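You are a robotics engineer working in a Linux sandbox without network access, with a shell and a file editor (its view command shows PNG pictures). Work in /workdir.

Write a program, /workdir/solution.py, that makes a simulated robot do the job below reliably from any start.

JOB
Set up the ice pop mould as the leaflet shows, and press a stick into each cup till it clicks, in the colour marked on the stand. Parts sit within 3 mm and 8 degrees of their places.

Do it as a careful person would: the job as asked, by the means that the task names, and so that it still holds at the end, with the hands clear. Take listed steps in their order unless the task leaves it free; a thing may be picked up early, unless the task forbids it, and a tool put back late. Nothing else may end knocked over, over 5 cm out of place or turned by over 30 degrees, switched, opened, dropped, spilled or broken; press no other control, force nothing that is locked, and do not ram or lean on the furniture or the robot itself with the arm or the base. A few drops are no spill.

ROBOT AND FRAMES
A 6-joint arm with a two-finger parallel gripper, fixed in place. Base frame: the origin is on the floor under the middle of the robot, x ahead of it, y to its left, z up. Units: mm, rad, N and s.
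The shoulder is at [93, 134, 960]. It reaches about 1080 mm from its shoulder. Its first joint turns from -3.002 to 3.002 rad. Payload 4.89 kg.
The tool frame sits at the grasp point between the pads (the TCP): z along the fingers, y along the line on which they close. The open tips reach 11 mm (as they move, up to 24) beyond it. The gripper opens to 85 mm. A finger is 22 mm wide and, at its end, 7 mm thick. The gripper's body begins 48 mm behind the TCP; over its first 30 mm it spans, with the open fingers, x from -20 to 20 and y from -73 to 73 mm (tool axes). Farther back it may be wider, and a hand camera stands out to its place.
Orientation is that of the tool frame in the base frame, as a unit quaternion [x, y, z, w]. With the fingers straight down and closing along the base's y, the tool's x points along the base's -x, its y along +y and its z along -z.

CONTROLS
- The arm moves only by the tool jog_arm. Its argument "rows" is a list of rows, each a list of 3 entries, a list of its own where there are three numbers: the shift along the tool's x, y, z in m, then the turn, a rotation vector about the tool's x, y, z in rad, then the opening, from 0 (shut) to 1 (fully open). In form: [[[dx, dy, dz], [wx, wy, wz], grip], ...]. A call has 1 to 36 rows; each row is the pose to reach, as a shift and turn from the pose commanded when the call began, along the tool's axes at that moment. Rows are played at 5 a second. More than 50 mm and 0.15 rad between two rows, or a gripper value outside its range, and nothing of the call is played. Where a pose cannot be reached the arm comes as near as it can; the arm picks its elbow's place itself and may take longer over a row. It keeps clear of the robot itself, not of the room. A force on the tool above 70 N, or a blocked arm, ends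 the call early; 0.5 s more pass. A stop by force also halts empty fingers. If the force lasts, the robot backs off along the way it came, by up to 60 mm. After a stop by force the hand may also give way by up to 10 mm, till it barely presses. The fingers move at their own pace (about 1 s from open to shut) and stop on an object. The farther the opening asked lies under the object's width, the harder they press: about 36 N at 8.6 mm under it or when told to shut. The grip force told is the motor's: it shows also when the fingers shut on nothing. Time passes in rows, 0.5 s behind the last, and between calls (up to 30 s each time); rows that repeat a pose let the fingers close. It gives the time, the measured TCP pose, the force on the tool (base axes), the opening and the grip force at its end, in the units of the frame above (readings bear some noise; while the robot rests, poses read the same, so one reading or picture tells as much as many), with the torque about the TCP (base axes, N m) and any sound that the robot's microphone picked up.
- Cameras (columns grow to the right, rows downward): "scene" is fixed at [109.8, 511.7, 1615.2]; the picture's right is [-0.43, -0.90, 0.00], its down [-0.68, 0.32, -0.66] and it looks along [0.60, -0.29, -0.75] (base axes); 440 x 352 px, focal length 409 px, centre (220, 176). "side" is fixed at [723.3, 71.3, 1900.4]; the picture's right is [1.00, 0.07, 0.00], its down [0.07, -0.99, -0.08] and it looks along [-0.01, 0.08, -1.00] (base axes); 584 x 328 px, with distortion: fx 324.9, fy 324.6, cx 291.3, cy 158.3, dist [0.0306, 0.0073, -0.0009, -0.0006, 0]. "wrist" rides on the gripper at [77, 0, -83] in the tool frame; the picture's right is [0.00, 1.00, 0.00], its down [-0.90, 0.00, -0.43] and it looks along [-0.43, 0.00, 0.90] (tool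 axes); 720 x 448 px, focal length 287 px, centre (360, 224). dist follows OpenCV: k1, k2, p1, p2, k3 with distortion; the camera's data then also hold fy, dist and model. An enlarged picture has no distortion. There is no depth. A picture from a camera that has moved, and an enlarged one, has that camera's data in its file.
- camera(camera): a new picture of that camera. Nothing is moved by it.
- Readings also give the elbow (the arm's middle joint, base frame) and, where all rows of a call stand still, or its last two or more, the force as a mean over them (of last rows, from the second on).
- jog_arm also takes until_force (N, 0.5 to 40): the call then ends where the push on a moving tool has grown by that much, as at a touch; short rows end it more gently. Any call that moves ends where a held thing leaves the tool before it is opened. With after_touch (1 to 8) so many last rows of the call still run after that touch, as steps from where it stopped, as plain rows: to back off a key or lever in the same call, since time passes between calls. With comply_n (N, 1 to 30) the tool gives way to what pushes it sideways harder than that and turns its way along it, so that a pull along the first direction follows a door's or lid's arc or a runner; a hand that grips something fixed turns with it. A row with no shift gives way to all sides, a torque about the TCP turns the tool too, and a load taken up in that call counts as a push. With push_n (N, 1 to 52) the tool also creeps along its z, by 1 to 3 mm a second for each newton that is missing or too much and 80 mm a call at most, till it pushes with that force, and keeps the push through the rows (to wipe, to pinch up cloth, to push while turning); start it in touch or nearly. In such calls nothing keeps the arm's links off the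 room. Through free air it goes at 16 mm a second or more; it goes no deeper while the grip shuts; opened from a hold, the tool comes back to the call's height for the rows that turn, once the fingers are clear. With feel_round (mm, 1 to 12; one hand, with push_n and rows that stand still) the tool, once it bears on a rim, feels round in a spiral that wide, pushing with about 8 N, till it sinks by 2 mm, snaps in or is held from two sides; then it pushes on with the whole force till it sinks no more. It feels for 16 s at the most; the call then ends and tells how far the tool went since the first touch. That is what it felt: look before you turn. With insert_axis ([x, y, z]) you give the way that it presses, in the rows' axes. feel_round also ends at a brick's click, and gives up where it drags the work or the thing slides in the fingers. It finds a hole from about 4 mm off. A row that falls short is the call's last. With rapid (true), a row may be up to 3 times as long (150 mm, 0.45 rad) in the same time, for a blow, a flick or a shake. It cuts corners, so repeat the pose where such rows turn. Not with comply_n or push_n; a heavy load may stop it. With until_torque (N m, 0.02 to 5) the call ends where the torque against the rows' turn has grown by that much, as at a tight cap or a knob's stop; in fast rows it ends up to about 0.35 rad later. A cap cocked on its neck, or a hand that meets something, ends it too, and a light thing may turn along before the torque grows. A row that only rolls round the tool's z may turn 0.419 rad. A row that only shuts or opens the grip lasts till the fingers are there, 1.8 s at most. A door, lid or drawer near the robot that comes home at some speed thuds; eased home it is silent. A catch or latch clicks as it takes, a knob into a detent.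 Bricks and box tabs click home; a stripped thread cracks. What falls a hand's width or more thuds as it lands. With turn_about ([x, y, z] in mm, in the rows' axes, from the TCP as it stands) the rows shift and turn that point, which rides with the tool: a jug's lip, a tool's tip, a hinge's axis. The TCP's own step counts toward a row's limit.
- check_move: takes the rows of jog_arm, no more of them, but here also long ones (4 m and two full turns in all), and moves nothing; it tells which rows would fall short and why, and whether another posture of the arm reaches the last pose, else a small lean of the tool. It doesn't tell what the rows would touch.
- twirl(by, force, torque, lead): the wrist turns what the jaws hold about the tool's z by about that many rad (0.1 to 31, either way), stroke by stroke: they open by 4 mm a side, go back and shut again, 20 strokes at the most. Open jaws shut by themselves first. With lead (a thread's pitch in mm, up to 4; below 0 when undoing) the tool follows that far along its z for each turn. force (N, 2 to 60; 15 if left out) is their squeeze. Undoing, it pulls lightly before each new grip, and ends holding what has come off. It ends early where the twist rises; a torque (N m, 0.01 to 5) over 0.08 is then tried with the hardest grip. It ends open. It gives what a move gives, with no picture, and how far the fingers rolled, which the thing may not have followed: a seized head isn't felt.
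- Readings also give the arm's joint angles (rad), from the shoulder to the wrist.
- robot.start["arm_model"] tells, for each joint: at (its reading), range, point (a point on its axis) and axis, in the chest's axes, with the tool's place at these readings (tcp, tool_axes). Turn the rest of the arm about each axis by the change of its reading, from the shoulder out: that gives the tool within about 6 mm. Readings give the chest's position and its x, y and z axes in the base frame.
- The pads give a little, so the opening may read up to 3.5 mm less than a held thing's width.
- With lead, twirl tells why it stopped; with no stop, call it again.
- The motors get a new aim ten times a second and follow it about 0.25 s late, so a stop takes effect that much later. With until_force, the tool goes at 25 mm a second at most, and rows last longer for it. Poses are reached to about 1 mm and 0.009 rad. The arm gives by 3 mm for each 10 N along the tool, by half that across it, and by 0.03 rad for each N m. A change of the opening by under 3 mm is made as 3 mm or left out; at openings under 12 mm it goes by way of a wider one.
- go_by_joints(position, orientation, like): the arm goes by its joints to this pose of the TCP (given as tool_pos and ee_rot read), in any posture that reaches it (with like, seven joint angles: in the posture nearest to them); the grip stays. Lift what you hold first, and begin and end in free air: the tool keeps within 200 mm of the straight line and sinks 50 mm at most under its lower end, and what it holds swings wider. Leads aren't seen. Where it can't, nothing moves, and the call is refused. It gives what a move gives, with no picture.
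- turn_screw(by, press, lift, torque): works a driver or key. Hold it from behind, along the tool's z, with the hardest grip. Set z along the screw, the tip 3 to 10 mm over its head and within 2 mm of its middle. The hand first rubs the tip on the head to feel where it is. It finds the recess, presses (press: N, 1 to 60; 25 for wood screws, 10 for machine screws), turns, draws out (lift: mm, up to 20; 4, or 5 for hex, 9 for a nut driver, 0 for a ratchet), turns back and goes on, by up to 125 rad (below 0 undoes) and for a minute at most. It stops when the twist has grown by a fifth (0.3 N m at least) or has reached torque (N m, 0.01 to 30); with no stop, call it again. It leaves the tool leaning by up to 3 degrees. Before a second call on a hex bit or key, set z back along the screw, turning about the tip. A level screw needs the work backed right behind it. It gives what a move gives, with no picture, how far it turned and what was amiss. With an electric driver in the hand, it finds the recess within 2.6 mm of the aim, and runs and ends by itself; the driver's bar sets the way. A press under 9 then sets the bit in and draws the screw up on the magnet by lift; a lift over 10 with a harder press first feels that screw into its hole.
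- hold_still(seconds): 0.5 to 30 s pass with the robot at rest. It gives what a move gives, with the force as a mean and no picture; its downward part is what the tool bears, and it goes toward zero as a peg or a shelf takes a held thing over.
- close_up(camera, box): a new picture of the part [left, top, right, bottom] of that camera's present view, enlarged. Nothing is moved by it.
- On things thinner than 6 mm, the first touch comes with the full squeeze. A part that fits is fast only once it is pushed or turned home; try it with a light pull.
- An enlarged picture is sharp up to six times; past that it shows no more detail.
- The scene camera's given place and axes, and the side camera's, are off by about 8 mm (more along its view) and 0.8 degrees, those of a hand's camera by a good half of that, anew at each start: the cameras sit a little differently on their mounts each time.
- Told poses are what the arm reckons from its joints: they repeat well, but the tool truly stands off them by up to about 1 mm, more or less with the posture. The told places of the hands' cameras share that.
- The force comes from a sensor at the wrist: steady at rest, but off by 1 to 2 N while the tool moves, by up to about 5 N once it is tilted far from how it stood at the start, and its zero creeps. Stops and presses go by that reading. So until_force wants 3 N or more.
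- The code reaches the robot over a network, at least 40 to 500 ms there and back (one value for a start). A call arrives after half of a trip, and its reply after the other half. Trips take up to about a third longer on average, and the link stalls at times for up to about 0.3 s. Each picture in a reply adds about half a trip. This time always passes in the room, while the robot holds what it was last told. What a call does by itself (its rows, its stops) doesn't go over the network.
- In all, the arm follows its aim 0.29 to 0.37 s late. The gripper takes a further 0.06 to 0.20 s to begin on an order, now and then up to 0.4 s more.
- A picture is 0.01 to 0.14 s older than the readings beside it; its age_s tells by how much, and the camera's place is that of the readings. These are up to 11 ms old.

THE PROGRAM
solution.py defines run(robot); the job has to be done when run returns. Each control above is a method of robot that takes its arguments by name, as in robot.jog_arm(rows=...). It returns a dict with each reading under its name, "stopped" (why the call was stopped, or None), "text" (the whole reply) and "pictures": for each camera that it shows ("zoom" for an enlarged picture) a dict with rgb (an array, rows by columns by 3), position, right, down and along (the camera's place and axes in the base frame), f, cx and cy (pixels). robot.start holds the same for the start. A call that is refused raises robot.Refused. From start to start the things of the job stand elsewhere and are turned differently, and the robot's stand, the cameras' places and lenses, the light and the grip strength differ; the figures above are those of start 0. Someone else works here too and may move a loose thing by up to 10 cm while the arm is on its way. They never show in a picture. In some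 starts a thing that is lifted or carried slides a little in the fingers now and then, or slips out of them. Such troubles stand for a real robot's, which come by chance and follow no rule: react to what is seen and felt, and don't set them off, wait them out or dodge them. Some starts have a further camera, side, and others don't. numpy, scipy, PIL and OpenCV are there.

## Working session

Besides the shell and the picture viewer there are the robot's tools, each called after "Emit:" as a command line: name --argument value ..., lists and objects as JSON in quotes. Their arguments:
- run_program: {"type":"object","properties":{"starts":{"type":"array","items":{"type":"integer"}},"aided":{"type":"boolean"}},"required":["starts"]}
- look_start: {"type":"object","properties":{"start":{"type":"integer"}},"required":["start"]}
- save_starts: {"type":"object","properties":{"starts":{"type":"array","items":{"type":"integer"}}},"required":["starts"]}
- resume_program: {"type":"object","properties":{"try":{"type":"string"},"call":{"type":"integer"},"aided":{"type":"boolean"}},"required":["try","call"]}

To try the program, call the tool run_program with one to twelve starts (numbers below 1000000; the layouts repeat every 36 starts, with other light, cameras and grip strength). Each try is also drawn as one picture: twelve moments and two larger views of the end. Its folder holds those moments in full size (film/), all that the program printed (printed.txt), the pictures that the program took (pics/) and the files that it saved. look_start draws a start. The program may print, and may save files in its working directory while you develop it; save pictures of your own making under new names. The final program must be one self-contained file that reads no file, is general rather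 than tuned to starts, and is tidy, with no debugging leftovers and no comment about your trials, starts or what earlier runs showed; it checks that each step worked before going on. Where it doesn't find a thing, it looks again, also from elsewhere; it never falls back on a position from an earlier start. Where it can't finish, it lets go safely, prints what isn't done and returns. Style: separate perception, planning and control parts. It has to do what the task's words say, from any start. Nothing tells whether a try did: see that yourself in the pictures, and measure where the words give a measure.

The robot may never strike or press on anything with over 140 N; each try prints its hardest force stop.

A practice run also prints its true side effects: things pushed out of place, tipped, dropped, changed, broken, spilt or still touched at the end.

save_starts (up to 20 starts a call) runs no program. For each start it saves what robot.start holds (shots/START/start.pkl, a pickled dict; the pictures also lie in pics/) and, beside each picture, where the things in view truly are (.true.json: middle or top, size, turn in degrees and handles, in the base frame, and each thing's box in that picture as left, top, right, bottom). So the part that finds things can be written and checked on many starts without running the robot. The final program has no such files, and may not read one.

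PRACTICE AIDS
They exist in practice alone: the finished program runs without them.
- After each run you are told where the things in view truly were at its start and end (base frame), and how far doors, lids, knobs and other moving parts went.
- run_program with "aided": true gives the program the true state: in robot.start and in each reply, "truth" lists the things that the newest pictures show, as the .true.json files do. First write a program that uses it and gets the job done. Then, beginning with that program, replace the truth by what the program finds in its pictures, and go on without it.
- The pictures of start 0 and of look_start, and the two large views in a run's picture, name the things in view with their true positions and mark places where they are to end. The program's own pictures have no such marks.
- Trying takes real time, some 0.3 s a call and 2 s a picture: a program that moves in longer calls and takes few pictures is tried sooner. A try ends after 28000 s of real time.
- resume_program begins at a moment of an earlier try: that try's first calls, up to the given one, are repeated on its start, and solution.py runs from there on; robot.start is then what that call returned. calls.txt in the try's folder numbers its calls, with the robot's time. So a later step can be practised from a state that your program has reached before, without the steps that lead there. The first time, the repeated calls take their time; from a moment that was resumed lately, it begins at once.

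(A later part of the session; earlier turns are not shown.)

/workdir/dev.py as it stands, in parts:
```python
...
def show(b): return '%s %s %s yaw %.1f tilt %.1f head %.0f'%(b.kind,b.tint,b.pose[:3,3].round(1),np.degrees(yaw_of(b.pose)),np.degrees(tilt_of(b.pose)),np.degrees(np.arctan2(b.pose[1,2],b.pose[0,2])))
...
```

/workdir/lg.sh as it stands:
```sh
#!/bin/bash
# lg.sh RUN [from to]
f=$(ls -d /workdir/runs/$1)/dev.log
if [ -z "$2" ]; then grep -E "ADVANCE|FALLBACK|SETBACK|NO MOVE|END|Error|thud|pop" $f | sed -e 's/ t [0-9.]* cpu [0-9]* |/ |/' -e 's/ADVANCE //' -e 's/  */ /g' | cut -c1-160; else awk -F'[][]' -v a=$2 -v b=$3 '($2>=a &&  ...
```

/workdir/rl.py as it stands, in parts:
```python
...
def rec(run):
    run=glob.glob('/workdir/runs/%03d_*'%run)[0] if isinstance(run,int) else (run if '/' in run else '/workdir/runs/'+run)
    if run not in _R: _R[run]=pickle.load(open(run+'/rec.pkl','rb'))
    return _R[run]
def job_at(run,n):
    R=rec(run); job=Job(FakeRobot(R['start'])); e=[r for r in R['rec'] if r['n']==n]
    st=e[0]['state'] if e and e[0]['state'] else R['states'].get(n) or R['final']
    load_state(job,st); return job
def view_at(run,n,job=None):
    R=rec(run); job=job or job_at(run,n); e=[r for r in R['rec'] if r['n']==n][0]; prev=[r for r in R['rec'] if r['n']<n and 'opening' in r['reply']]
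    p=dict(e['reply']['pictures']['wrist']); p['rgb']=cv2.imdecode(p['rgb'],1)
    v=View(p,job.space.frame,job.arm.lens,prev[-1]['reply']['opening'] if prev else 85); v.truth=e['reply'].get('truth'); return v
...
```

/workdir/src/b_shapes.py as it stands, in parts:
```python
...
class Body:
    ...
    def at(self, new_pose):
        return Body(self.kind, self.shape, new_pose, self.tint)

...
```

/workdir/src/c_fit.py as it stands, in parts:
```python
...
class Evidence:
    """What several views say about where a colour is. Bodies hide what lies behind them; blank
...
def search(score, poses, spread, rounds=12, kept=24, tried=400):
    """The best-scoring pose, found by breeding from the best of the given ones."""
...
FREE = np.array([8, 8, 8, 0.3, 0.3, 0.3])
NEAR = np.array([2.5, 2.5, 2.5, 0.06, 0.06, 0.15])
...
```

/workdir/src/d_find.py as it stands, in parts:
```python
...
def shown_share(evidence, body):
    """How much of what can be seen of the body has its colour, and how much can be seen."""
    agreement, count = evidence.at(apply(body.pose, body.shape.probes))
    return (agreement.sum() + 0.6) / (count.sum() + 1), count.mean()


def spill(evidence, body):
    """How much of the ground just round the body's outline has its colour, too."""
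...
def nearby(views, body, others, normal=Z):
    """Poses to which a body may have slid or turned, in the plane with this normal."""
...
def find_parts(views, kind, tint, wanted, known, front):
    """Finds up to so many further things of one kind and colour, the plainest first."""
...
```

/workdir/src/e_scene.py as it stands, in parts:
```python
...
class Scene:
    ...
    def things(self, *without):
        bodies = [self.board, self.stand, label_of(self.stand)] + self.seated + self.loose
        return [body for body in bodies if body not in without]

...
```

View /tmp/a.png

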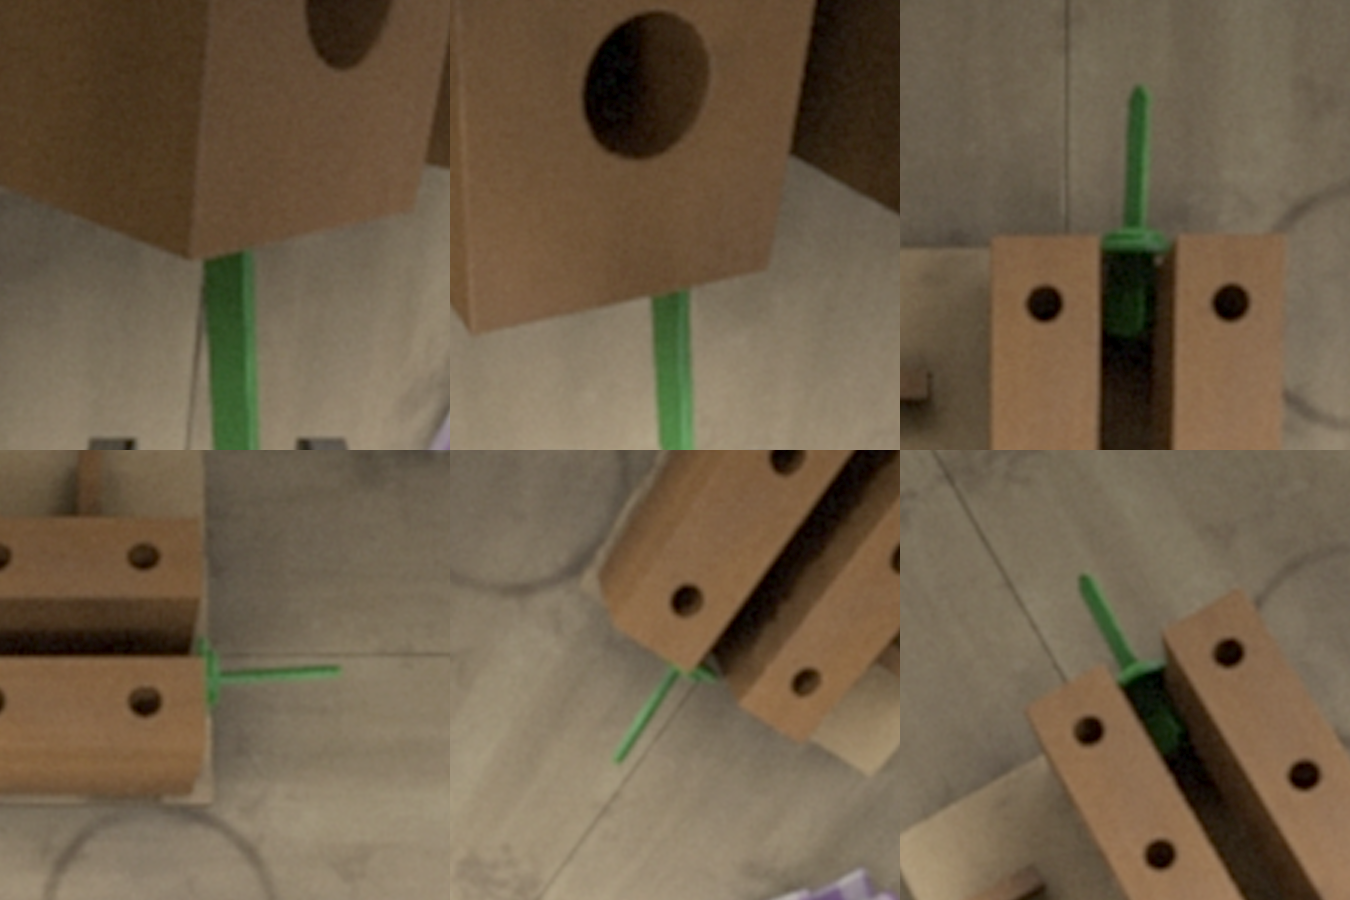

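```bash
cd /workdir && cat src/c_fit.py src/d_find.py
```

```text
# ======================================================================================
# Perception: pictures, and the fitting of shapes to them
# ======================================================================================

TABLE_COLOUR = np.array([125.0, 112.0, 88.0])   # colours are scaled so that the table reads this
STICK_TINTS = ("red", "yellow", "green")
CELL = 3                                        # pixels to one cell of a depth picture
PALM_SLOPE = 0.69                               # the hand camera's rays below this meet the palm


def ramp(value, low, high):
    return np.clip((value - low) / (high - low), 0, 1)


def tint_maps(rgb):
    """For each colour of the job, how well each pixel agrees with it, from 0 to 1."""
    r, g, b = np.moveaxis(cv2.GaussianBlur(rgb, (0, 0), 0.6), -1, 0)
    total = r + g + b + 1
    u, v = (r - g) / total, (b - (r + g) / 2) / total
    lit = ramp(total, 35, 60)
    red = ramp(u + 1.1 * v, -0.02, 0.04) * ramp(u, 0.08, 0.13) * ramp(-v - 0.3 * u, 0, 0.03)
    brown = ramp(-v - 0.9 * u, -0.02, 0.01) * ramp(-v - 1.8 * u, 0.09, 0.06)
    maps = dict(
        red=red,
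        yellow=ramp(-v - 1.8 * u, 0.055, 0.11) * ramp(u, 0, 0.04),
        green=ramp(-u, 0.02, 0.07) * ramp(-v, 0.02, 0.05),
        blue=ramp(v, 0.03, 0.1) * ramp(-u, 0.015, 0.05),
        white=ramp(v, -0.078, -0.058) * ramp(v, 0.07, 0.04) * ramp(abs(u), 0.05, 0.035) * ramp(total, 110, 170),
        wood=brown * ramp(u, 0.08, 0.11),
        table=brown * ramp(u, 0.12, 0.1) * ramp(u, 0.005, 0.02) * ramp(-v, 0.055, 0.07))
    return {name: (lit * value).astype(np.float32) for name, value in maps.items()}


def sample(image, pixels):
    """Bilinear look-up of an array of pixel positions."""
    flat = np.reshape(pixels, (-1, 2)).astype(np.float32) - 0.5
    padded = np.resize(flat, (len(flat) // 1024 + 1, 1024, 2))
    values = cv2.remap(image, padded, None, cv2.INTER_LINEAR, borderMode=cv2.BORDER_REPLICATE)
    return values.reshape((-1,) + image.shape[2:])[:len(flat)].reshape(pixels.shape[:-1] + image.shape[2:])


def told_camera(picture):
    axes = np.column_stack([picture["right"], picture["down"], picture["along"]])
    return pose(picture["position"], Rotation.from_matrix(axes).as_matrix())


class Lens:
    """What the pictures of one camera share: how it sits off its told place, and its colour cast."""

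    def __init__(self):
        self.mount = np.eye(4)
        self.gain = np.ones(3)


class View:
    """One picture. The gripper's opening is given for pictures that show the hand."""

    def __init__(self, picture, frame, lens, opening=None):
        self.rgb, self.lens, self.opening = picture["rgb"], lens, opening
        self.focal, self.centre = picture["f"], np.array([picture["cx"], picture["cy"]], float)
        self.size = np.array(self.rgb.shape[1::-1])
        self.told = invert(frame) @ told_camera(picture)
        self.slack = np.eye(4)
        self._tints = (None, None)

    @property
    def camera(self):
        return self.told @ self.lens.mount @ self.slack

    @property
    def tool(self):
        return self.told @ invert(CAMERA_IN_TOOL)

    def soft(self):
        return cv2.GaussianBlur(np.sqrt(self.rgb.astype(np.float32) + 8), (0, 0), 0.8)

    @property
    def tints(self):
        if self._tints[0] is not self.lens.gain:
            self._tints = self.lens.gain, tint_maps((self.rgb * self.lens.gain).astype(np.float32))
        return self._tints[1]

    def project(self, points):
        local = apply(invert(self.camera), points)
        depth = local[..., 2]
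        return local[..., :2] * (self.focal / np.maximum(depth, 1))[..., None] + self.centre, depth

    def rays(self, pixels):
        """Directions in the camera's axes, scaled to a depth of one."""
        return np.concatenate([(pixels - self.centre) / self.focal, np.ones(pixels.shape[:-1] + (1,))], -1)

    def depths(self, bodies, blank=()):
        """A coarse depth picture of the hand and the bodies. Blank bodies hide all on their rays."""
        columns, rows = self.size // CELL + 1
        result = np.full((rows, columns), 1e4, np.float32)
        rays = self.rays((np.moveaxis(np.mgrid[:rows, :columns][::-1], 0, -1) + 0.5) * CELL)
        for body in list(bodies) + list(blank):
            camera = invert(body.pose) @ self.camera
            for solid in body.shape.solids:
                cells = self.project(apply(body.pose, solid.points))[0] / CELL
                left, top = np.clip(cells.min(0), 0, (columns, rows)).astype(int)
                right, bottom = np.clip(cells.max(0) + 1, 0, (columns, rows)).astype(int)
                part = result[top:bottom, left:right]
                if part.size:
                    points = apply(camera, rays[top:bottom, left:right].reshape(-1, 3))
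                    depth = solid.entry(camera[:3, 3], points).reshape(part.shape)
                    np.minimum(part, np.where(np.isfinite(depth) & (body in blank), 0, depth), out=part)
        if self.opening is not None:
            hand = np.full_like(result, 1e4)
            balls = np.vstack(hand_balls(float(round(self.opening))))
            pixels, depth = self.project(apply(self.tool, balls[:, :3]))
            hand[rays[..., 1] > PALM_SLOPE] = 0
            for i in np.argsort(-depth):
                if depth[i] > 2 * balls[i, 3]:
                    size = 1.15 * balls[i, 3] * self.focal / depth[i] / CELL + 0.5
                    cv2.circle(hand, (pixels[i] / CELL).astype(int), int(size), float(depth[i] - balls[i, 3]), -1)
            result = np.minimum(result, hand)
        return cv2.erode(result, np.ones((3, 3), np.uint8))

    def sight(self, points, depths, border=0):
        """The pixels of points, and whether each is in plain view."""
        pixels, depth = self.project(points)
        inside = np.clip(pixels, border, self.size - 1 - border)
        cells = (inside / CELL).astype(int)
        seen = (inside == pixels).all(-1) & (depth > 20) & (depth < depths[cells[..., 1], cells[..., 0]] + 4)
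        return inside, seen


class Evidence:
    """What several views say about where a colour is. Bodies hide what lies behind them; blank
    ones, which account for the colour where they are seen, also what lies before them."""

    def __init__(self, views, tint, bodies=(), blank=()):
        others = [body for body in bodies if body not in blank]
        self.tint = tint
        self.views = [(view, view.depths(others, blank)) for view in views]

    def at(self, points, masks=itertools.repeat(True)):
        """For each point, the sum of the agreement and the number of views that see it.
        A mask for each view may leave points out."""
        agreement, count = np.zeros((2,) + points.shape[:-1], np.float32)
        for (view, depths), mask in zip(self.views, masks):
            pixels, seen = view.sight(points, depths)
            pixels, seen = pixels.astype(int), seen & mask
            agreement += seen * view.tints[self.tint][pixels[..., 1], pixels[..., 0]]
            count += seen
        return agreement, count

    def score(self, poses, probes):
        agreement, count = self.at(apply(poses, probes))
        return (agreement - 0.55 * count).mean(1)


def scatter(poses, spread, random):
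    """The poses, each shifted and turned at random in its own axes."""
    steps = random.normal(size=(len(poses), 6)) * spread
    moves = np.tile(np.eye(4), (len(poses), 1, 1))
    moves[:, :3, :3], moves[:, :3, 3] = Rotation.from_rotvec(steps[:, 3:]).as_matrix(), steps[:, :3]
    return poses @ moves


def search(score, poses, spread, rounds=12, kept=24, tried=400):
    """The best-scoring pose, found by breeding from the best of the given ones."""
    random = np.random.default_rng(0)
    for scale in np.geomspace(1, 0.1, rounds):
        best = poses[np.argsort(-score(poses))[:kept]]
        poses = np.concatenate([best, scatter(best[np.arange(tried) % len(best)], scale * np.array(spread), random)])
    return poses[np.argmax(score(poses))]


@dataclasses.dataclass
class EdgeMatch:
    """Edge points of a body (in its frame and in the camera's) and the picture's edges beside them."""
    points: np.ndarray
    in_camera: np.ndarray
    slopes: np.ndarray      # how the offset in pixels changes as the point moves, in the camera's axes
    offsets: np.ndarray     # pixels from the point to the picture's edge
    weights: np.ndarray
    found: np.ndarray       # whether a fitting edge lies right at the point


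def match_edges(view, body, depths, reach):
    """Looks across each visible edge of the body, as far as reach, for an edge in the picture."""
    to_camera = invert(view.camera) @ body.pose
    eye, edges = invert(to_camera)[:3, 3], body.shape.edges
    facing = np.einsum("ij,ikj->ik", eye - edges[:, 0], edges[:, 2:]) > 0
    outline = facing[:, 0] != facing[:, 1]
    crease = facing.all(1) & (np.sum(edges[:, 2] * edges[:, 3], 1) < 0.5)
    keep = np.flatnonzero(np.where(body.shape.is_mouth, facing[:, 0], outline | crease))
    keep = keep[view.sight(apply(body.pose, edges[keep, 0]), depths, border=6)[1]]
    keep = keep[body.at(np.eye(4)).entry(eye, edges[keep, 0], grow=-0.3) > 0.995]
    if not len(keep):
        return None
    edges, outline = edges[keep], outline[keep]
    points = apply(to_camera, edges[:, 0])
    pixels, scale = view.project(apply(body.pose, edges[:, 0]))[0], view.focal / points[:, 2]
    outward = np.cross(edges[:, 1], edges[:, 0] - eye)
    outward *= np.sign(np.sum(outward * (edges[:, 2] + edges[:, 3]), 1))[:, None]
    normals = unit((outward @ to_camera[:3, :3].T)[:, :2])

    span = int(max(2, reach * np.median(scale)))
    steps = np.arange(-span - 3, span + 4.0)
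    across = pixels[:, None] + steps[:, None] * normals[:, None]
    tangents = (normals[:, ::-1] * (1, -1))[:, None]
    profile = sum(sample(view.soft, across + along * tangents) for along in (-1.5, 0, 1.5)) / 3
    strength = np.linalg.norm(profile[:, 2:] - profile[:, :-2], axis=2)
    before, middle, after = strength[:, 1:-3], strength[:, 2:-2], strength[:, 3:-1]
    tint = sample(view.tints[body.tint], across)
    inner = np.maximum(tint[:, :-6], tint[:, 1:-5])
    outer = np.minimum(tint[:, 5:-1], tint[:, 6:])
    fitting = np.where(outline[:, None], 0.2 + 0.4 * inner + 0.6 * np.maximum(inner - outer, 0),
                       0.3 + 0.5 * np.maximum(inner, outer))
    steps = steps[3:-3]
    merit = ((middle >= before) & (middle >= after) & (middle > 0.3)) * np.sqrt(middle) * fitting
    best = np.arange(len(keep)), np.argmax(merit * np.exp(-0.5 * (steps / (0.8 * span)) ** 2), 1)
    bend = np.minimum(before[best] - 2 * middle[best] + after[best], -1e-6)
    offsets = steps[best[1]] + np.clip(0.5 * (before[best] - after[best]) / bend, -0.5, 0.5)
    weights = np.minimum(merit[best], 1) / (1 + (offsets / (0.3 * span)) ** 2) / (1 + (0.15 * scale) ** 2)
    slopes = np.column_stack([normals, -np.sum(normals * points[:, :2], 1) / points[:, 2]]) * scale[:, None]
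    found = (merit[best] > 0.35) * np.exp(-0.5 * (offsets / (0.7 + 0.4 * scale)) ** 2)
    return EdgeMatch(edges[:, 0], points, slopes, offsets, weights, found)


MOUNT_DOUBT = np.array([5, 5, 6, 0.008, 0.008, 0.008])
VIEW_DOUBT = np.array([1, 1, 1, 0.003, 0.003, 0.003])
FREE = np.array([8, 8, 8, 0.3, 0.3, 0.3])
NEAR = np.array([2.5, 2.5, 2.5, 0.06, 0.06, 0.15])
FLAT = np.array([8, 8, 0.1, 0.0005, 0.0005, 0.1])
EDGE_NOISE = 1.5


def fit(views, doubts, others=(), reaches=(4, 3, 2, 1.5, 1, 1), slack=0, riders=()):
    """Moves bodies till their edges lie on those in the views.

    doubts maps each body to how far it may be off its present pose (shift and turn, own axes).
    Riders move as one with the first of these bodies. With slack, the camera's mount is found
    as well, and each view may be off by about that much.
    Returns, for each body, the share of its visible edge points that lie on an edge, and their number.
    """
    leaders = list(doubts)
    members = {body: (index, np.eye(4)) for index, body in enumerate(leaders)}
    members.update({rider: (0, invert(leaders[0].pose) @ rider.pose) for rider in riders})
    unknowns = [(body, "pose", body.pose.copy(), doubts[body]) for body in leaders]
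    if slack:
        unknowns += [(views[0].lens, "mount", np.eye(4), MOUNT_DOUBT)]
        unknowns += [(view, "slack", np.eye(4), slack * VIEW_DOUBT) for view in views]
    slots = np.arange(6 * len(unknowns)).reshape(-1, 6)
    depths = {}
    for view in views:
        layers = {None: view.depths(others), **{body: view.depths([body]) for body in members if len(members) > 1}}
        for body in members:
            depths[view, body] = np.min([layer for other, layer in layers.items() if other is not body], axis=0)
    for reach in reaches:
        stiffness = np.concatenate([np.asarray(doubt, float) ** -2 for *_, doubt in unknowns])
        normal = np.diag(stiffness)
        pull = -stiffness * np.concatenate([step_between(prior, getattr(owner, name))
                                            for owner, name, prior, _ in unknowns])
        found = {body: [] for body in members}
        for (v, view), (body, (index, offset)) in itertools.product(enumerate(views), members.items()):
            match = match_edges(view, body, depths[view, body], reach)
            if match is None:
                continue
            slopes = match.slopes @ view.camera[:3, :3].T @ leaders[index].pose[:3, :3]
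            jacobian, used = np.hstack([slopes, np.cross(apply(offset, match.points), slopes)]), slots[index]
            if slack:
                of_camera = -np.hstack([match.slopes, np.cross(match.in_camera, match.slopes)])
                jacobian = np.hstack([jacobian, of_camera, of_camera])
                used = slots[[index, len(leaders), len(leaders) + 1 + v]].ravel()
            weighted = jacobian.T * match.weights / EDGE_NOISE ** 2
            normal[np.ix_(used, used)] += weighted @ jacobian
            pull[used] += weighted @ match.offsets
            found[body].extend(match.found)
        for (owner, name, *_), step in zip(unknowns, np.linalg.solve(normal, pull).reshape(-1, 6)):
            setattr(owner, name, getattr(owner, name) @ nudge(step))
        for rider in riders:
            rider.pose = leaders[0].pose @ members[rider][1]
    return {body: (float(np.mean(values)) if values else 0.0, len(values)) for body, values in found.items()}
# ======================================================================================
# Perception: finding the things
# ======================================================================================

SHAPES = dict(stand=STAND, rail=RAIL, cup=CUP, stick=STICK)
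RAIL_STARTS = [shift(x, y, REST_TOP + RAIL_HALF[2]) for x, y in RAIL_RESTS]
STAND_START = shift(z=BOARD_TOP)
LEAST_EDGES = dict(stand=0.45, rail=0.5, cup=0.55, stick=0.45)    # share of an outline that has to be seen
VOXEL = 6.0
AREA = (-640, 640), (-230, 560)     # the part of the table that is searched, in x and y


def grid(*ranges, step):
    return np.stack(np.meshgrid(*[np.arange(low, high, step) for low, high in ranges], indexing="ij"), -1)


def board_scorer(views):
    """Scores poses of the board by its rack, and by the rails and the stand on it."""
    blue, wood, white = (Evidence(views, tint) for tint in ("blue", "wood", "white"))
    rails = np.vstack([apply(start, RAIL.probes) for start in RAIL_STARTS])
    beside = np.vstack([apply(start, RAIL.probes[:18:2] * (1.15, 1.7, 1)) for start in RAIL_STARTS])
    stand = apply(STAND_START, STAND.probes[::2])
    return lambda poses: (blue.score(poses, rails) - 0.5 * blue.score(poses, beside)
                          + 0.5 * wood.score(poses, BOARD.probes) + 0.2 * white.score(poses, stand))


def locate_board(view):
    """The board's rough pose from one wide picture, or None. Each blue patch is tried as a rail."""
    _, _, sizes, centres = cv2.connectedComponentsWithStats((view.tints["blue"] > 0.5).astype(np.uint8))
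    patches = [i for i in 1 + np.argsort(-sizes[1:, cv2.CC_STAT_AREA])[:10] if sizes[i, cv2.CC_STAT_AREA] > 25]
    turns = np.array([turn(yaw * Z) for yaw in rad(np.arange(0, 360, 5))])
    turns = np.concatenate([turns @ invert(start) @ shift(x) for start in RAIL_STARTS for x in (-50, 0, 50)])
    eye, rays = view.camera[:3, 3], view.rays(centres[patches]) @ view.camera[:3, :3].T
    seeds = [pose(eye + ray * (height - eye[2]) / ray[2]) @ turns
             for ray in rays[rays[:, 2] < -0.2] for height in np.arange(550, min(1000, eye[2] - 150), 30)]
    if not seeds:
        return None
    score = board_scorer([view])
    best = search(score, np.concatenate(seeds), (20, 20, 25, 0, 0, 0.06), rounds=8, kept=60, tried=900)
    seeds = [pose(share * (eye - best[:3, 3]) + x * best[:3, 0]) @ best
             for share in np.linspace(-0.1, 0.2, 31) for x in range(-60, 61, 15)]
    best = search(score, np.array(seeds), (10, 10, 10, 0, 0, 0.03))
    return best if score(best[None])[0] > 0.4 else None


def table_colour(views):
    """The colour of the bare table round the board."""
    places = grid((-400, 400), (-150, 250), (0, 1), step=12.0).reshape(-1, 3)
    places = places[(places[:, 1] < BOARD_Y[0] - 25) | (places[:, 1] > BOARD_Y[1] + 35)]
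    sights = [(view, *view.sight(places, view.depths(()))) for view in views]
    return np.median(np.vstack([sample(view.rgb, pixels[seen]) for view, pixels, seen in sights]), axis=0)


def calibrate(views):
    """Fits the board, the stand, the rails and the camera's mount. Returns the bodies that fit."""
    board_pose = search(board_scorer(views), np.eye(4)[None], (15, 15, 10, 0, 0, 0.04))
    board = Body("board", BOARD, board_pose, "wood")
    bodies = [board, Body("stand", STAND, board_pose @ STAND_START, "white")]
    bodies += [Body("rail", RAIL, board_pose @ start, "blue") for start in RAIL_STARTS]
    for view in views:
        seen_at = search(board_scorer([view]), board_pose[None], (6, 6, 0, 0, 0, 0), rounds=5, tried=150)
        view.slack = invert(view.told) @ board_pose @ invert(seen_at) @ view.told
    for slack, reaches in ((8, (10, 9, 7, 5, 4, 3)), (1, (8, 6, 4, 3)), (0.3, (4, 4, 3, 3)), (0.3, (3, 2, 2, 1.5))):
        doubt = (0.05, 0.05, 0.05, 1e-4, 1e-4, 1e-4) if slack > 1 else (8, 8, 8, 1e-4, 1e-4, 0.05)
        quality = fit(views, dict.fromkeys(bodies, doubt), reaches=reaches, slack=slack)
    return [body for body in bodies if quality[body][0] > 0.4]


def label_of(stand):
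    return Body("label", LABEL, stand.pose)


def read_label(views, stand, bodies):
    """The colour marked on the stand for each column of cups, or None where the bodies hide it."""
    patch = grid((-15, 16), (-64, -63), (LABEL_HEIGHT - 3, LABEL_HEIGHT + 4), step=3.0).reshape(-1, 3)
    places = apply(stand.pose, patch + np.outer(CUP_XS, X)[:, None])
    facing = [view for view in views if unit(apply(invert(stand.pose), view.camera[:3, 3]) + 64 * Y)[1] < -0.3]
    shares = []
    for tint in STICK_TINTS:
        agreement, count = Evidence(facing, tint, bodies).at(places)
        shares.append(agreement.sum(1) / np.maximum(count.sum(1), 8))
    return [STICK_TINTS[np.argmax(column)] if column.max() > 0.5 else None for column in np.array(shares).T]


def table_front(views):
    """The line of the table's front edge, from where the table's colour is seen."""
    places = grid(*AREA, (0, 1), step=10.0)[:, :, 0]
    agreement, count = Evidence(views, "table").at(places)
    bare = ndimage.binary_opening((agreement > 1.5) & (agreement > 0.9 * count), np.ones((2, 2)))
    sides = ConvexHull(cv2.boxPoints(cv2.minAreaRect(places[bare, :2].astype(np.float32)))).equations
    return sides[np.argmin(sides[:, 1])]


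def edge_distance(points, front):
    return -(points[..., :2] @ front[:2] + front[2])


def over_table(points, front):
    return edge_distance(points, front) > 8


def seed_poses(kind, place, random, count=1500):
    """Poses in which a thing of this kind might have the given place near its middle."""
    turns = Rotation.random(count, random_state=random).as_matrix()
    level = np.arange(count) < (count if kind in ("rail", "stand") else count // 5)
    turns[level] = Rotation.from_rotvec(np.outer(random.uniform(0, 2 * np.pi, level.sum()), Z)).as_matrix()
    centre, spread = dict(stand=((0, 0, 20), (40, 30, 5)), rail=((0, 0, 0), (50, 8, 3)),
                          cup=((0, 0, 50), (4, 4, 16)), stick=((0, 0, 10), (3, 3, 9)))[kind]
    poses = np.tile(np.eye(4), (count, 1, 1))
    poses[:, :3, :3] = turns
    poses[:, :3, 3] = place - np.einsum("nij,nj->ni", turns, random.normal(centre, spread, (count, 3)))
    return poses


def best_pose(evidence, kind, seeds):
    """The pose, near the seeds, at which the views best show the thing; it may not cut the table."""
    probes = SHAPES[kind].probes
    tilt = 0 if kind in ("rail", "stand") else 0.2

    def score(poses):
        sunk = np.maximum(-apply(poses, probes)[..., 2].min(1), 0)
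        return evidence.score(poses, probes) - 0.03 * sunk

    return search(score, seeds, (4, 4, 5, tilt, tilt, 0.4 if kind == "stick" else 0.1))


def refine(views, body, others, doubt=FREE):
    """Fits one body's edges, and returns the fit's quality. A stick that may be turned is tried from several
    turns about its axis and, as it looks much the same from above, on its head as well."""
    turning = body.kind == "stick" and doubt[5] > 0.1
    doubt = (*doubt[:5], 1e-4) if body.kind == "cup" else doubt

    def best_fit(starts):
        trials = [body.at(start @ turn(roll * Z)) for start in starts for roll in rad([0, 45, 90, 135] if turning else [0])]
        return max(((fit(views, {trial: doubt}, others)[trial], trial.pose) for trial in trials), key=lambda pair: pair[0])

    starts = [body.pose]
    if turning and rad(6) < tilt_of(body.pose) < rad(45):
        starts.append(pose(apply(body.pose, 15 * Z) - 15 * Z, axes_from(Z, body.pose[:3, 0])))
    quality, body.pose = best_fit(starts)
    if turning and quality[0] < 0.8 and not is_lying(body):
        other_quality, other_pose = best_fit([body.pose @ shift(z=DISC_TOP) @ turn(np.pi * X)])
        if other_quality[0] > max(quality[0] + 0.1, 0.75):
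            quality, body.pose = other_quality, other_pose
    return quality


def shown_share(evidence, body):
    """How much of what can be seen of the body has its colour, and how much can be seen."""
    agreement, count = evidence.at(apply(body.pose, body.shape.probes))
    return (agreement.sum() + 0.6) / (count.sum() + 1), count.mean()


def spill(evidence, body):
    """How much of the ground just round the body's outline has its colour, too."""
    edges = body.shape.edges[~body.shape.is_mouth]
    halo = apply(body.pose, edges[:, 0] + 4 * unit(edges[:, 2] + edges[:, 3]))
    beside = [np.isinf(body.entry(view.camera[:3, 3], halo, grow=2)) for view, _ in evidence.views]
    agreement, count = evidence.at(halo, beside)
    return agreement.sum() / (count.sum() + 5)


def confirm(views, body, others, doubt=FREE, or_at=()):
    """Fits a body to the views where it is thought to be or, if it fits badly there, at other likely poses.
    Tells whether they show it. If not, it stays as it was."""
    evidence, best, to_beat = Evidence(views, body.tint, others), None, -np.inf
    for number, guess in enumerate(itertools.chain([body.pose], or_at)):
        trial = body.at(guess)
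        edges, count = refine(views, trial, others, doubt)
        if edges > LEAST_EDGES[body.kind] and count >= 12 and shown_share(evidence, trial)[0] > 1.1 - edges:
            merit = edges - spill(evidence, trial) + 0.15 * np.log(count) - 0.09 * (number > 0)
            if merit > to_beat:
                best, to_beat = trial, merit
            if edges > 0.88 - 0.08 * (number == 0):
                break
    if best:
        body.pose = best.pose
    return best is not None


def nearby(views, body, others, normal=Z):
    """Poses to which a body may have slid or turned, in the plane with this normal."""
    plane = pose(body.middle, axes_from(normal, X))
    local = invert(plane) @ body.pose
    slides = scatter(np.tile(plane, (600, 1, 1)), (8, 8, 1, 0.03, 0.03, 0.3), np.random.default_rng(0))
    found = best_pose(Evidence(views, body.tint, others), body.kind, slides @ local)
    yield pose(found[:3, 3], axes_from(found[:3, 2], body.pose[:3, 0]))
    yield from (plane @ pose(offset) @ local for offset in circle(7, count=6))


def is_missing(views, body, others):
    """Whether the views look well at the body's place and do not show its colour there."""
    share, sightings = shown_share(Evidence(views, body.tint, others), body)
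    return sightings > 0.5 and share < 0.35


def find_parts(views, kind, tint, wanted, known, front):
    """Finds up to so many further things of one kind and colour, the plainest first."""
    places = grid(AREA[0], (AREA[1][0], 380), (2, 150), step=VOXEL)
    open_places = over_table(places, front)
    random, found = np.random.default_rng(1), []
    for _ in range(wanted + 8):
        if len(found) >= wanted:
            break
        alike = [body for body in known + found if body.tint == tint or body.kind == "label" and kind == "stick"]
        evidence = Evidence(views, tint, known + found, alike)
        agreement, count = evidence.at(places[open_places])
        filled = np.zeros(open_places.shape, np.float32)
        filled[open_places] = ramp(agreement / np.maximum(count, 2), 0.55, 0.95) * ramp(count, -1, 4)
        open_places &= filled > 0
        blobs = ndimage.gaussian_filter(filled, 1.0)
        if kind == "cup":
            blobs = ndimage.gaussian_filter(filled, 1.5) - 1.3 * ndimage.gaussian_filter(filled, 5.0)
        if blobs.max() < 0.15:
            break
        peak = places[np.unravel_index(np.argmax(blobs), blobs.shape)]
        body = Body(kind, SHAPES[kind], best_pose(evidence, kind, seed_poses(kind, peak, random)), tint)
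        edges, _ = refine(views, body, known + found)
        share, sightings = shown_share(evidence, body)
        if edges > LEAST_EDGES[kind] and share > 0.75 and sightings > 0.7:
            found.append(body)
        else:
            open_places &= np.linalg.norm(places - peak, axis=-1) > 35
    return found


class Heap:
    """Things of unknown shape, kept as the distance to them from each point of a grid."""
    STEP = 10.0

    def __init__(self, places, filled):
        self.origin, self.points = places[0, 0, 0], places[filled]
        self.distances = ndimage.distance_transform_edt(~filled) * self.STEP - self.STEP / 2
        self.low, self.high = self.points.min(0) - self.STEP / 2, self.points.max(0) + self.STEP / 2
        self.points = np.array([self.low, self.high])

    def gap(self, points):
        cells = ((points - self.origin) / self.STEP).T
        return ndimage.map_coordinates(self.distances, cells, order=1, mode="nearest")


def find_clutter(views, known, front):
    """Whatever else stands on the table, up to the height at which some view sees past it."""
    places = grid(*AREA, (5, 340), step=Heap.STEP)
    evidence = Evidence(views, "table", known, blank=known)
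    agreement, count = evidence.at(places)
    covered = over_table(places[:, :, 0], front) & (count[:, :, 0] > 0) & (agreement[:, :, 0] < 0.3)
    patches, count = ndimage.label(ndimage.binary_opening(covered, np.ones((3, 3))))
    levels = places.shape[2]
    heights = np.logical_and.accumulate(agreement < 0.5, axis=2).sum(2) * (patches > 0)
    for patch in (patches == number + 1 for number in range(count)):
        measured = heights[patch][heights[patch] < levels]
        low = len(measured) > 0.6 * patch.sum()
        heights[patch] = np.minimum(heights[patch], np.percentile(measured, 80)) if low else levels
    filled = np.arange(levels) < heights[..., None]
    return [Body("clutter", Shape(plain=[Heap(places, filled)]), np.eye(4))] if filled.any() else []
```

```bash
cd /workdir && cat > t25.py <<'EOF'
exec(open('/workdir/rl.py').read())
run='027_start82'; R=rec(run); job=job_at(run,354); sc=job.scene; part=[p for p in sc.loose if p.tint=='green'][0]
others=sc.things(part)
for n in (357,360):
  views=[view_at(run,n,job)]; ev=Evidence(views,'green',others)
  for i,g in enumerate(itertools.chain([part.pose],nearby(views,part,others))):
    t=part.at(g); e,c=refine(views,t,others,NEAR); print(n,i,show(t),'edges %.2f %d share %.2f spill %.2f merit %.2f'%(e,c,shown_share(ev,t)[0],spill(ev,t),e-spill(ev,t)+0.15*np.log(max(c,1))))
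job=job_at(run,389); sc=job.scene
ns=[r['n'] for r in R['rec'] if r['name']=='camera' and 367<r['n']<390]
views=[view_at(run,n,job) for n in ns]
for body in (part.at(part.pose),):
    ev=Evidence(views,'green',sc.things()); print('true pose', refine(views,body,sc.things()),shown_share(ev,body),show(body))
_r=refine
def refine(views,body,others,doubt=FREE):
    a=show(body); q=_r(views,body,others,doubt); print('  refine',a,'->',show(body),q,shown_share(Evidence(views,'green',others),body)); return q
_s=seed_poses
def seed_poses(kind,place,random,count=1500):
    print('peak',place); return _s(kind,place,random,count)
print([show(b) for b in find_parts(views,'stick','green',1,sc.things(),sc.front)])
EOF
OMP_NUM_THREADS=1 python3 t25.py; cat src/i_survey.py
```

```text
357 0 stick green [335.4 -14.8  29.8] yaw -98 tilt 94.7 head -175 edges 0.69 48 share 0.95 spill 0.00 merit 1.27
357 1 stick green [350.9  -9.1  25.3] yaw 15 tilt 86.9 head -170 edges 0.92 64 share 0.96 spill 0.00 merit 1.54
357 2 stick green [341.4 -14.2  29.4] yaw -94 tilt 93.6 head -174 edges 0.71 54 share 0.96 spill 0.01 merit 1.30
357 3 stick green [338.5 -10.5  28.3] yaw 103 tilt 93.1 head -175 edges 0.65 50 share 0.95 spill 0.00 merit 1.23
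357 4 stick green [331.1  -8.7  27.6] yaw 90 tilt 93.2 head -176 edges 0.78 42 share 0.94 spill 0.25 merit 1.08
357 5 stick green [327.9 -14.1  29.8] yaw -130 tilt 94.3 head -175 edges 0.83 39 share 0.93 spill 0.05 merit 1.34
357 6 stick green [330.4 -17.4  30.5] yaw 98 tilt 93.7 head -173 edges 0.34 39 share 0.94 spill 0.03 merit 0.86
357 7 stick green [338.3 -20.8  29.2] yaw 101 tilt 94.0 head -175 edges 0.32 50 share 0.07 spill 0.41 merit 0.49
360 0 stick green [335.  -13.5  30. ] yaw -139 tilt 95.5 head -175 edges 0.93 56 share 0.96 spill 0.00 merit 1.53
360 1 stick green [341.9 -14.4  31.8] yaw -29 tilt 88.6 head -167 edges 0.83 75 share 0.96 spill 0.00 merit 1.48
360 2 stick green [341.6 -13.3  30. ] yaw 97 tilt 95.4 head -174 edges 0.59 65 share 0.87 spill 0.00 merit 1.22
360 3 stick green [338.5  -9.6  27. ] yaw -153 tilt 95.5 head -175 edges 0.94 59 share 0.96 spill 0.00 merit 1.56
360 4 stick green [334.4 -10.9  27.8] yaw -148 tilt 97.4 head -177 edges 0.89 55 share 0.96 spill 0.00 merit 1.49
360 5 stick green [328.9 -14.3  29.7] yaw -140 tilt 96.1 head -175 edges 0.85 49 share 0.95 spill 0.02 merit 1.41
360 6 stick green [331.2 -20.4  28.8] yaw 90 tilt 94.9 head -175 edges 0.49 52 share 0.07 spill 0.54 merit 0.54
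360 7 stick green [338.3 -21.8  27.4] yaw 101 tilt 94.3 head -175 edges 0.39 58 share 0.06 spill 0.28 merit 0.72
true pose (0.6175136905188033, 327) (np.float32(0.6740201), np.float32(1.4523809)) stick green [335.2 -11.9  33.8] yaw -97 tilt 92.8 head 180
peak [236. 376.  68.]
  refine stick green [237.6 395.1  53.2] yaw -32 tilt 129.2 head 80 -> stick green [237.5 395.7  52.1] yaw -32 tilt 127.7 head 81 (0.2507684966526986, 914) (np.float32(0.38201255), np.float32(6.0))
peak [338. 364.  80.]
  refine stick green [341.4 378.8  67.2] yaw -157 tilt 62.6 head -107 -> stick green [340.7 378.   67.7] yaw -159 tilt 61.0 head -107 (0.29224490043482754, 528) (np.float32(0.39527708), np.float32(5.3095236))
peak [-70. 370. 104.]
  refine stick green [-69.1 379.5  90. ] yaw 103 tilt 69.3 head -102 -> stick green [-68.7 379.8  89.1] yaw 111 tilt 74.2 head -103 (0.219551987563609, 221) (np.float32(0.63433033), np.float32(2.5238094))
peak [-82. 328. 128.]
  refine stick green [-79.3 339.2 113.8] yaw -65 tilt 122.4 head 68 -> stick green [-78.3 339.6 112.9] yaw 155 tilt 121.9 head 65 (0.2677393099004234, 306) (np.float32(0.54972154), np.float32(2.0952382))
peak [-124.  262.  140.]
  refine stick green [-125.5  263.3  148.9] yaw -108 tilt 112.6 head 75 -> stick green [-125.9  262.2  150.7] yaw -177 tilt 111.4 head 79 (0.2906660311981289, 321) (np.float32(0.43518093), np.float32(2.0714285))
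peak [440. 346.  74.]
  refine stick green [427.1 323.4  86.3] yaw 50 tilt 61.9 head -120 -> stick green [426.7 320.5  87.9] yaw 108 tilt 58.9 head -124 (0.1428094906998311, 439) (np.float32(0.218206), np.float32(4.1904764))
peak [-112.  298.  116.]
  refine stick green [-114.7  305.6  123.4] yaw 99 tilt 52.4 head -117 -> stick green [-114.4  307.3  122.3] yaw 119 tilt 60.1 head -107 (0.14181122865385115, 220) (np.float32(0.4684407), np.float32(2.0952382))
peak [380. -14.  38.]
  refine stick green [343.7 -13.   30.9] yaw 87 tilt 84.4 head 13 -> stick green [342.5 -10.6  31.7] yaw 109 tilt 79.8 head 15 (0.16762980075930092, 205) (np.float32(0.38248238), np.float32(1.5714285))
peak [-88. 376.  68.]
  refine stick green [-67.  399.5  85.2] yaw -16 tilt 55.9 head -113 -> stick green [-65.4 397.7  86.5] yaw -18 tilt 56.1 head -116 (0.23836636707415298, 256) (np.float32(0.63745916), np.float32(2.4285715))
[]
# ======================================================================================
# Control: looking round
# ======================================================================================

# Each overview: where the camera stands, what it looks at, and which way is up in the picture.
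OVERVIEWS = [((0, -250, 330), (0, 0, 30), 90), ((290, -160, 400), (280, 10, 0), 90),
             ((250, 60, 400), (300, 40, 0), 0), ((60, 190, 400), (140, 50, 0), -40),
             ((-250, 170, 400), (-230, 30, 0), 200), ((-40, 0, 420), (-40, 40, 0), 140)]
FURTHER_OVERVIEWS = 4       # chosen to show the places that these leave out
WATCHED = grid((-520, 521), (-160, 241), (40, 41), step=40.0).reshape(-1, 3)
FIRST_LOOKS = [((-40, -120, 540), (0, 30, 0), 90), ((-200, -160, 560), (-60, 30, 0), 90)]
# Until the table has been seen, the arm keeps out of these boxes: the work, and all behind it.
UNSEEN = [Body("unseen", Shape(plain=[box((-500, 500), (-180, 300), (0, 150)),
                                      box((-500, 500), (300, 700), (0, 330))]), np.eye(4))]


class Surveyor:
    """Finds the board, sets the frame on it, and takes overviews of the table."""

    def __init__(self, arm):
        self.arm, self.space = arm, arm.space
        self.rounds = 0

    def _view_from(self, tools, obstacles):
        """A list with the view from the first of these tool poses that the arm gets to, or an empty one."""
        for tool in tools[:20]:
            path = self.space.route(self.arm.pose, tool, self.arm.opening, obstacles)
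            if path is not None:
                return [self.arm.look()] if self.arm.follow(path) else []
        return []

    def _views_from(self, viewpoints, obstacles, offset):
        return [view for eye, target, roll in viewpoints for view in
                self._view_from(overview_poses(self.space, np.add(eye, offset), target, rad(roll)), obstacles)]

    def _overviews(self, obstacles, offset):
        views = self._views_from(OVERVIEWS, obstacles, offset)
        for _ in range(FURTHER_OVERVIEWS if views else 0):
            views += self._view_from(further_overviews(self.space, WATCHED, [view.tool for view in views]), obstacles)
        return views

    def _reframe(self, board_pose, views, bodies=()):
        self.space.frame = self.space.frame @ board_pose
        for view in views:
            view.told = invert(board_pose) @ view.told
        for body in bodies:
            body.pose = invert(board_pose) @ body.pose

    def _glances(self):
        """The pictures given at the start; then new ones, with the hand raised and swung to both sides."""
        yield [View(picture, np.eye(4), Lens()) for picture in self.arm.robot.start["pictures"].values()]
        raised = self.space.joints(shift(z=150) @ self.arm.pose)[0]
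        for swing in (0.0, 0.5, -0.5, 1.0, -1.0):
            path = self.space.route(self.arm.pose, self.space.tools(raised + swing * np.eye(6)[0])[0], FULL_OPENING, [])
            if path is not None and self.arm.follow(path):
                yield [self.arm.look()]

    def _find_board(self):
        """Sets the frame roughly on the board."""
        for views in self._glances():
            found = [board for board in map(locate_board, views) if board is not None]
            if found:
                break
        else:
            raise Setback("the board is not to be seen")
        self._reframe(found[np.argmax(board_scorer(views)(np.array(found)))], views)
        higher = max(self.arm.pose[2, 3] + 130 - FIRST_LOOKS[0][0][2], 0)
        looks = self._views_from(FIRST_LOOKS, [], (0, 0, higher))
        seeds = [shift(*place) for place in grid((-150, 151), (-150, 151), (-120, 151), step=20.0).reshape(-1, 3)]
        board = search(board_scorer(looks), np.array(seeds), (12, 12, 12, 0, 0, 0.05))
        self._reframe(board, [])

    def first_survey(self, seats):
        self._find_board()
        views = self._overviews(UNSEEN, (0, 0, 0))
        if len(views) < 3:
            raise Setback("the table cannot be looked over")
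        self.arm.lens.gain = TABLE_COLOUR / table_colour(views)
        bodies = calibrate(views)
        if not bodies or bodies[0].kind != "board":
            raise Setback("the board does not look as it should")
        self._reframe(levelled(bodies[0].pose, bodies[0].pose[2, 3]), views, bodies)
        stands = [body for body in bodies if body.kind == "stand"] + [Body("stand", STAND, STAND_START, "white")]
        scene = Scene(seats, bodies[0], stands[0], [body for body in bodies if body.kind == "rail"], table_front(views))
        scene.update(views)
        return scene

    def survey(self, scene):
        """Looks the table over anew, from slightly other places each time."""
        self.rounds += 1
        scene.update(self._overviews(scene.obstacles() + UNSEEN, 35 * heading(2.4 * self.rounds)))
```

```bash
cd /workdir && cat > t26.py <<'EOF'
import glob,re,collections
rows=[]
for f in sorted(glob.glob('/workdir/runs/02[4-9]_*/dev.log')):
    L=open(f).read().split('\n'); 
    for i,l in enumerate(L):
        if 'ADVANCE' in l:
            for m in L[i+1:i+12]:
                if 'ADVANCE' in m: break
                if ' confirm ' in m:
                    g=re.search(r'confirm (\w+) (\w+).*moved \[(.*?)\] edges ([\d.]+)/(\d+) share ([\d.]+)/([\d.]+)',m)
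                    mv=[float(x) for x in g.group(3).split()]
                    rows.append((g.group(2),float(g.group(7)),float(g.group(4)),sum(x*x for x in mv[:3])**.5,g.group(1),f.split('/')[3],m[:6])); break
import numpy as np
for k in ('rail','cup','stick'):
    a=np.array([r[1:4] for r in rows if r[0]==k]); print(k,len(a),'sight',np.percentile(a[:,0],[0,1,5,25,50]),'edges',np.percentile(a[:,1],[0,1,5,25,50]),'moved',np.percentile(a[:,2],[50,75,90,95,99]).round(1))
for r in rows:
    if r[1]<0.4 or r[3]>5: print(r[0],r[1],r[2],round(r[3],1),*r[4:])
EOF
python3 t26.py
```

```text
rail 105 sight [0.77   0.7736 0.91   0.91   1.    ] edges [0.87   0.8704 0.912  0.95   0.97  ] moved [0.6 0.8 0.9 1.  1.2]
cup 291 sight [0.81 1.   1.   1.   1.  ] edges [0.68 0.7  0.76 0.84 0.9 ] moved [0.5 0.8 1.  1.1 1.6]
stick 636 sight [0.14 0.67 0.69 0.76 1.  ] edges [0.47  0.707 0.8   0.86  0.89 ] moved [ 1.6  2.3  3.1  4.1 15.3]
stick 0.14 0.98 0.4 True 024_start10 [481] 
stick 0.76 0.79 19.8 True 024_start12 [232] 
stick 1.0 0.8 5.9 True 024_start12 [428] 
stick 1.0 0.86 11.5 True 024_start14 [333] 
stick 1.0 0.78 25.9 True 024_start15 [216] 
stick 0.76 0.93 5.3 True 024_start19 [310] 
stick 0.76 0.89 6.7 True 025_start54 [271] 
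stick 0.76 0.7 19.8 True 025_start54 [315] 
stick 0.76 0.87 8.2 True 025_start59 [388] 
stick 0.79 0.58 24.1 True 026_start40 [243] 
stick 0.79 0.84 10.5 True 026_start66 [265] 
stick 0.69 0.91 5.7 True 026_start67 [294] 
stick 0.76 0.88 9.8 True 027_start104 [289] 
stick 0.71 0.91 8.4 True 027_start78 [278] 
stick 0.76 0.61 22.5 True 027_start78 [372] 
stick 0.67 0.85 8.7 True 027_start82 [279] 
stick 0.69 0.76 8.3 True 027_start82 [325] 
stick 0.76 0.47 33.0 True 027_start82 [354] 
stick 0.21 0.92 17.4 True 027_start82 [357] 
stick 0.24 0.8 6.4 True 027_start82 [360] 
```

```bash
cd /workdir && for a in "027_start82 340 351" "027_start78 364 372" "026_start40 235 243" "025_start54 307 315" "027_start82 316 325"; do echo "== $a"; ./lg.sh $a | grep -E "confirm|ADVANCE|placing|heard" | cut -c1-170; done
```

```text
== 027_start82 340 351
[343] confirm True stick yellow [168.3 -99.2 58.3] yaw -60.0 tilt 104.7 head -14 moved [-0.5 -0. 0.1 0.4 2.4 -0.1] edges 0.86/131 share 0.94/0.76
[345] confirm True stick yellow [ -1.9 -30.6 186.8] yaw -89.1 tilt 2.0 head -70 moved [-1.3 -0.1 0.2 -0.5 1.5 0.5] edges 0.82/131 share 0.79/0.86
[350] confirm True stick yellow [ -0.8 -0.3 109.2] yaw -94.5 tilt 1.8 head -165 moved [-30.7 -0.5 -3.5 1.8 0.6 -4.6] edges 0.74/103 share 0.67/0.76
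[351] ADVANCE front middle stick cpu 157 | stick yellow [ -0.8 -0.3 109.2] yaw -94.5 tilt 1.8 head -165 -> ToSeat cost 0.3+0.8 w 12/26 slant 0 lean 2/0
== 027_start78 364 372
[366] jog 3 {} [ 1.1 -49.9 139.8] F [-3.1 -3. -1.1] op 20.9 ff 0.0 heard: snap
[368] confirm True stick yellow [ 1.1 -9.6 105.3] yaw 101.6 tilt 3.6 head 102 moved [22.9 -0.9 -7.6 -0.4 3.5 11.5] edges 0.75/63 share 0.99/0.67
[369] ADVANCE front middle stick cpu 155 | stick yellow [ 1.1 -9.6 105.3] yaw 101.6 tilt 3.6 head 102 -> ToSeat cost 0.4+0.8 w 12/26 slant 0 lean 4/0
[372] confirm True stick yellow [ -0.1 -31.7 109.8] yaw 104.1 tilt 23.7 head -72 moved [-21.6 5.6 3.1 2.1 -27.2 2.9] edges 0.61/96 share 0.99/0.76
[372] ADVANCE front middle stick cpu 159 | stick yellow [ -0.1 -31.7 109.8] yaw 104.1 tilt 23.7 head -72 -> ToSeat in place cost 0.5+0.9 w 12/26 slant 15 lean 9/15
== 026_start40 235 243
[239] confirm True stick green [ 56.2 52.4 107.1] yaw -93.8 tilt 3.1 head 77 moved [-20.6 -0.8 -5.3 -0.6 -3. -3.6] edges 0.85/84 share 0.80/0.74
[240] ADVANCE back right stick cpu 117 | stick green [ 56.2 52.4 107.1] yaw -93.8 tilt 3.1 head 77 -> ToSeat cost 0.3+0.8 w 12/26 slant 0 lean 3/0
[243] confirm True stick green [ 55.4 29. 112.8] yaw -91.5 tilt 25.7 head -87 moved [23.7 0.6 4.4 -1.9 28.7 2.8] edges 0.58/99 share 0.99/0.79
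[243] ADVANCE back right stick cpu 121 | stick green [ 55.4 29. 112.8] yaw -91.5 tilt 25.7 head -87 -> ToSeat in place cost 0.3+1.4 w 12/26 slant 15 lean 11/15
== 025_start54 307 315
[311] confirm True stick yellow [ 1.9 -11.7 106.2] yaw 81.6 tilt 2.7 head 55 moved [20.2 -1.3 -6.2 1.5 2.4 -8.3] edges 0.74/71 share 0.65/0.76
[312] ADVANCE front middle stick cpu 161 | stick yellow [ 1.9 -11.7 106.2] yaw 81.6 tilt 2.7 head 55 -> ToSeat cost 0.3+0.8 w 12/26 slant 0 lean 3/0
[315] confirm True stick yellow [ 0.8 -31.2 109.5] yaw 72.5 tilt 4.0 head 117 moved [-19.6 -1.8 2.5 -3.6 0.5 -9.1] edges 0.70/93 share 0.99/0.76
[315] ADVANCE front middle stick cpu 165 | stick yellow [ 0.8 -31.2 109.5] yaw 72.5 tilt 4.0 head 117 -> ToSeat in place cost 0.3+0.7 w 12/26 slant 0 lean 4/0
== 027_start82 316 325
[319] jog 3 {} [-39.1 -38.9 141.7] F [3.2 3. 1.6] op 20.8 ff 0.0 heard: snap
[321] confirm True stick red [-62.9 -27.3 106.1] yaw -28.2 tilt 3.0 head -151 moved [-8.5 -0.4 -7.6 2.5 -1.6 1.2] edges 0.84/59 share 0.99/0.67
[322] ADVANCE front left stick cpu 144 | stick red [-62.9 -27.3 106.1] yaw -28.2 tilt 3.0 head -151 -> ToSeat in place cost 0.3+0.6 w 12/26 slant 0 lean 3/0
[325] confirm True stick red [-55.4 -30.7 105.7] yaw -23.0 tilt 2.1 head 133 moved [ 8.2 0.6 -0.7 -3.2 -0.2 5.2] edges 0.76/94 share 0.99/0.69
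[325] ADVANCE front left stick cpu 148 | stick red [-55.4 -30.7 105.7] yaw -23.0 tilt 2.1 head 133 -> ToSeat in place cost 0.3+0.6 w 12/26 slant 0 lean 2/0
```

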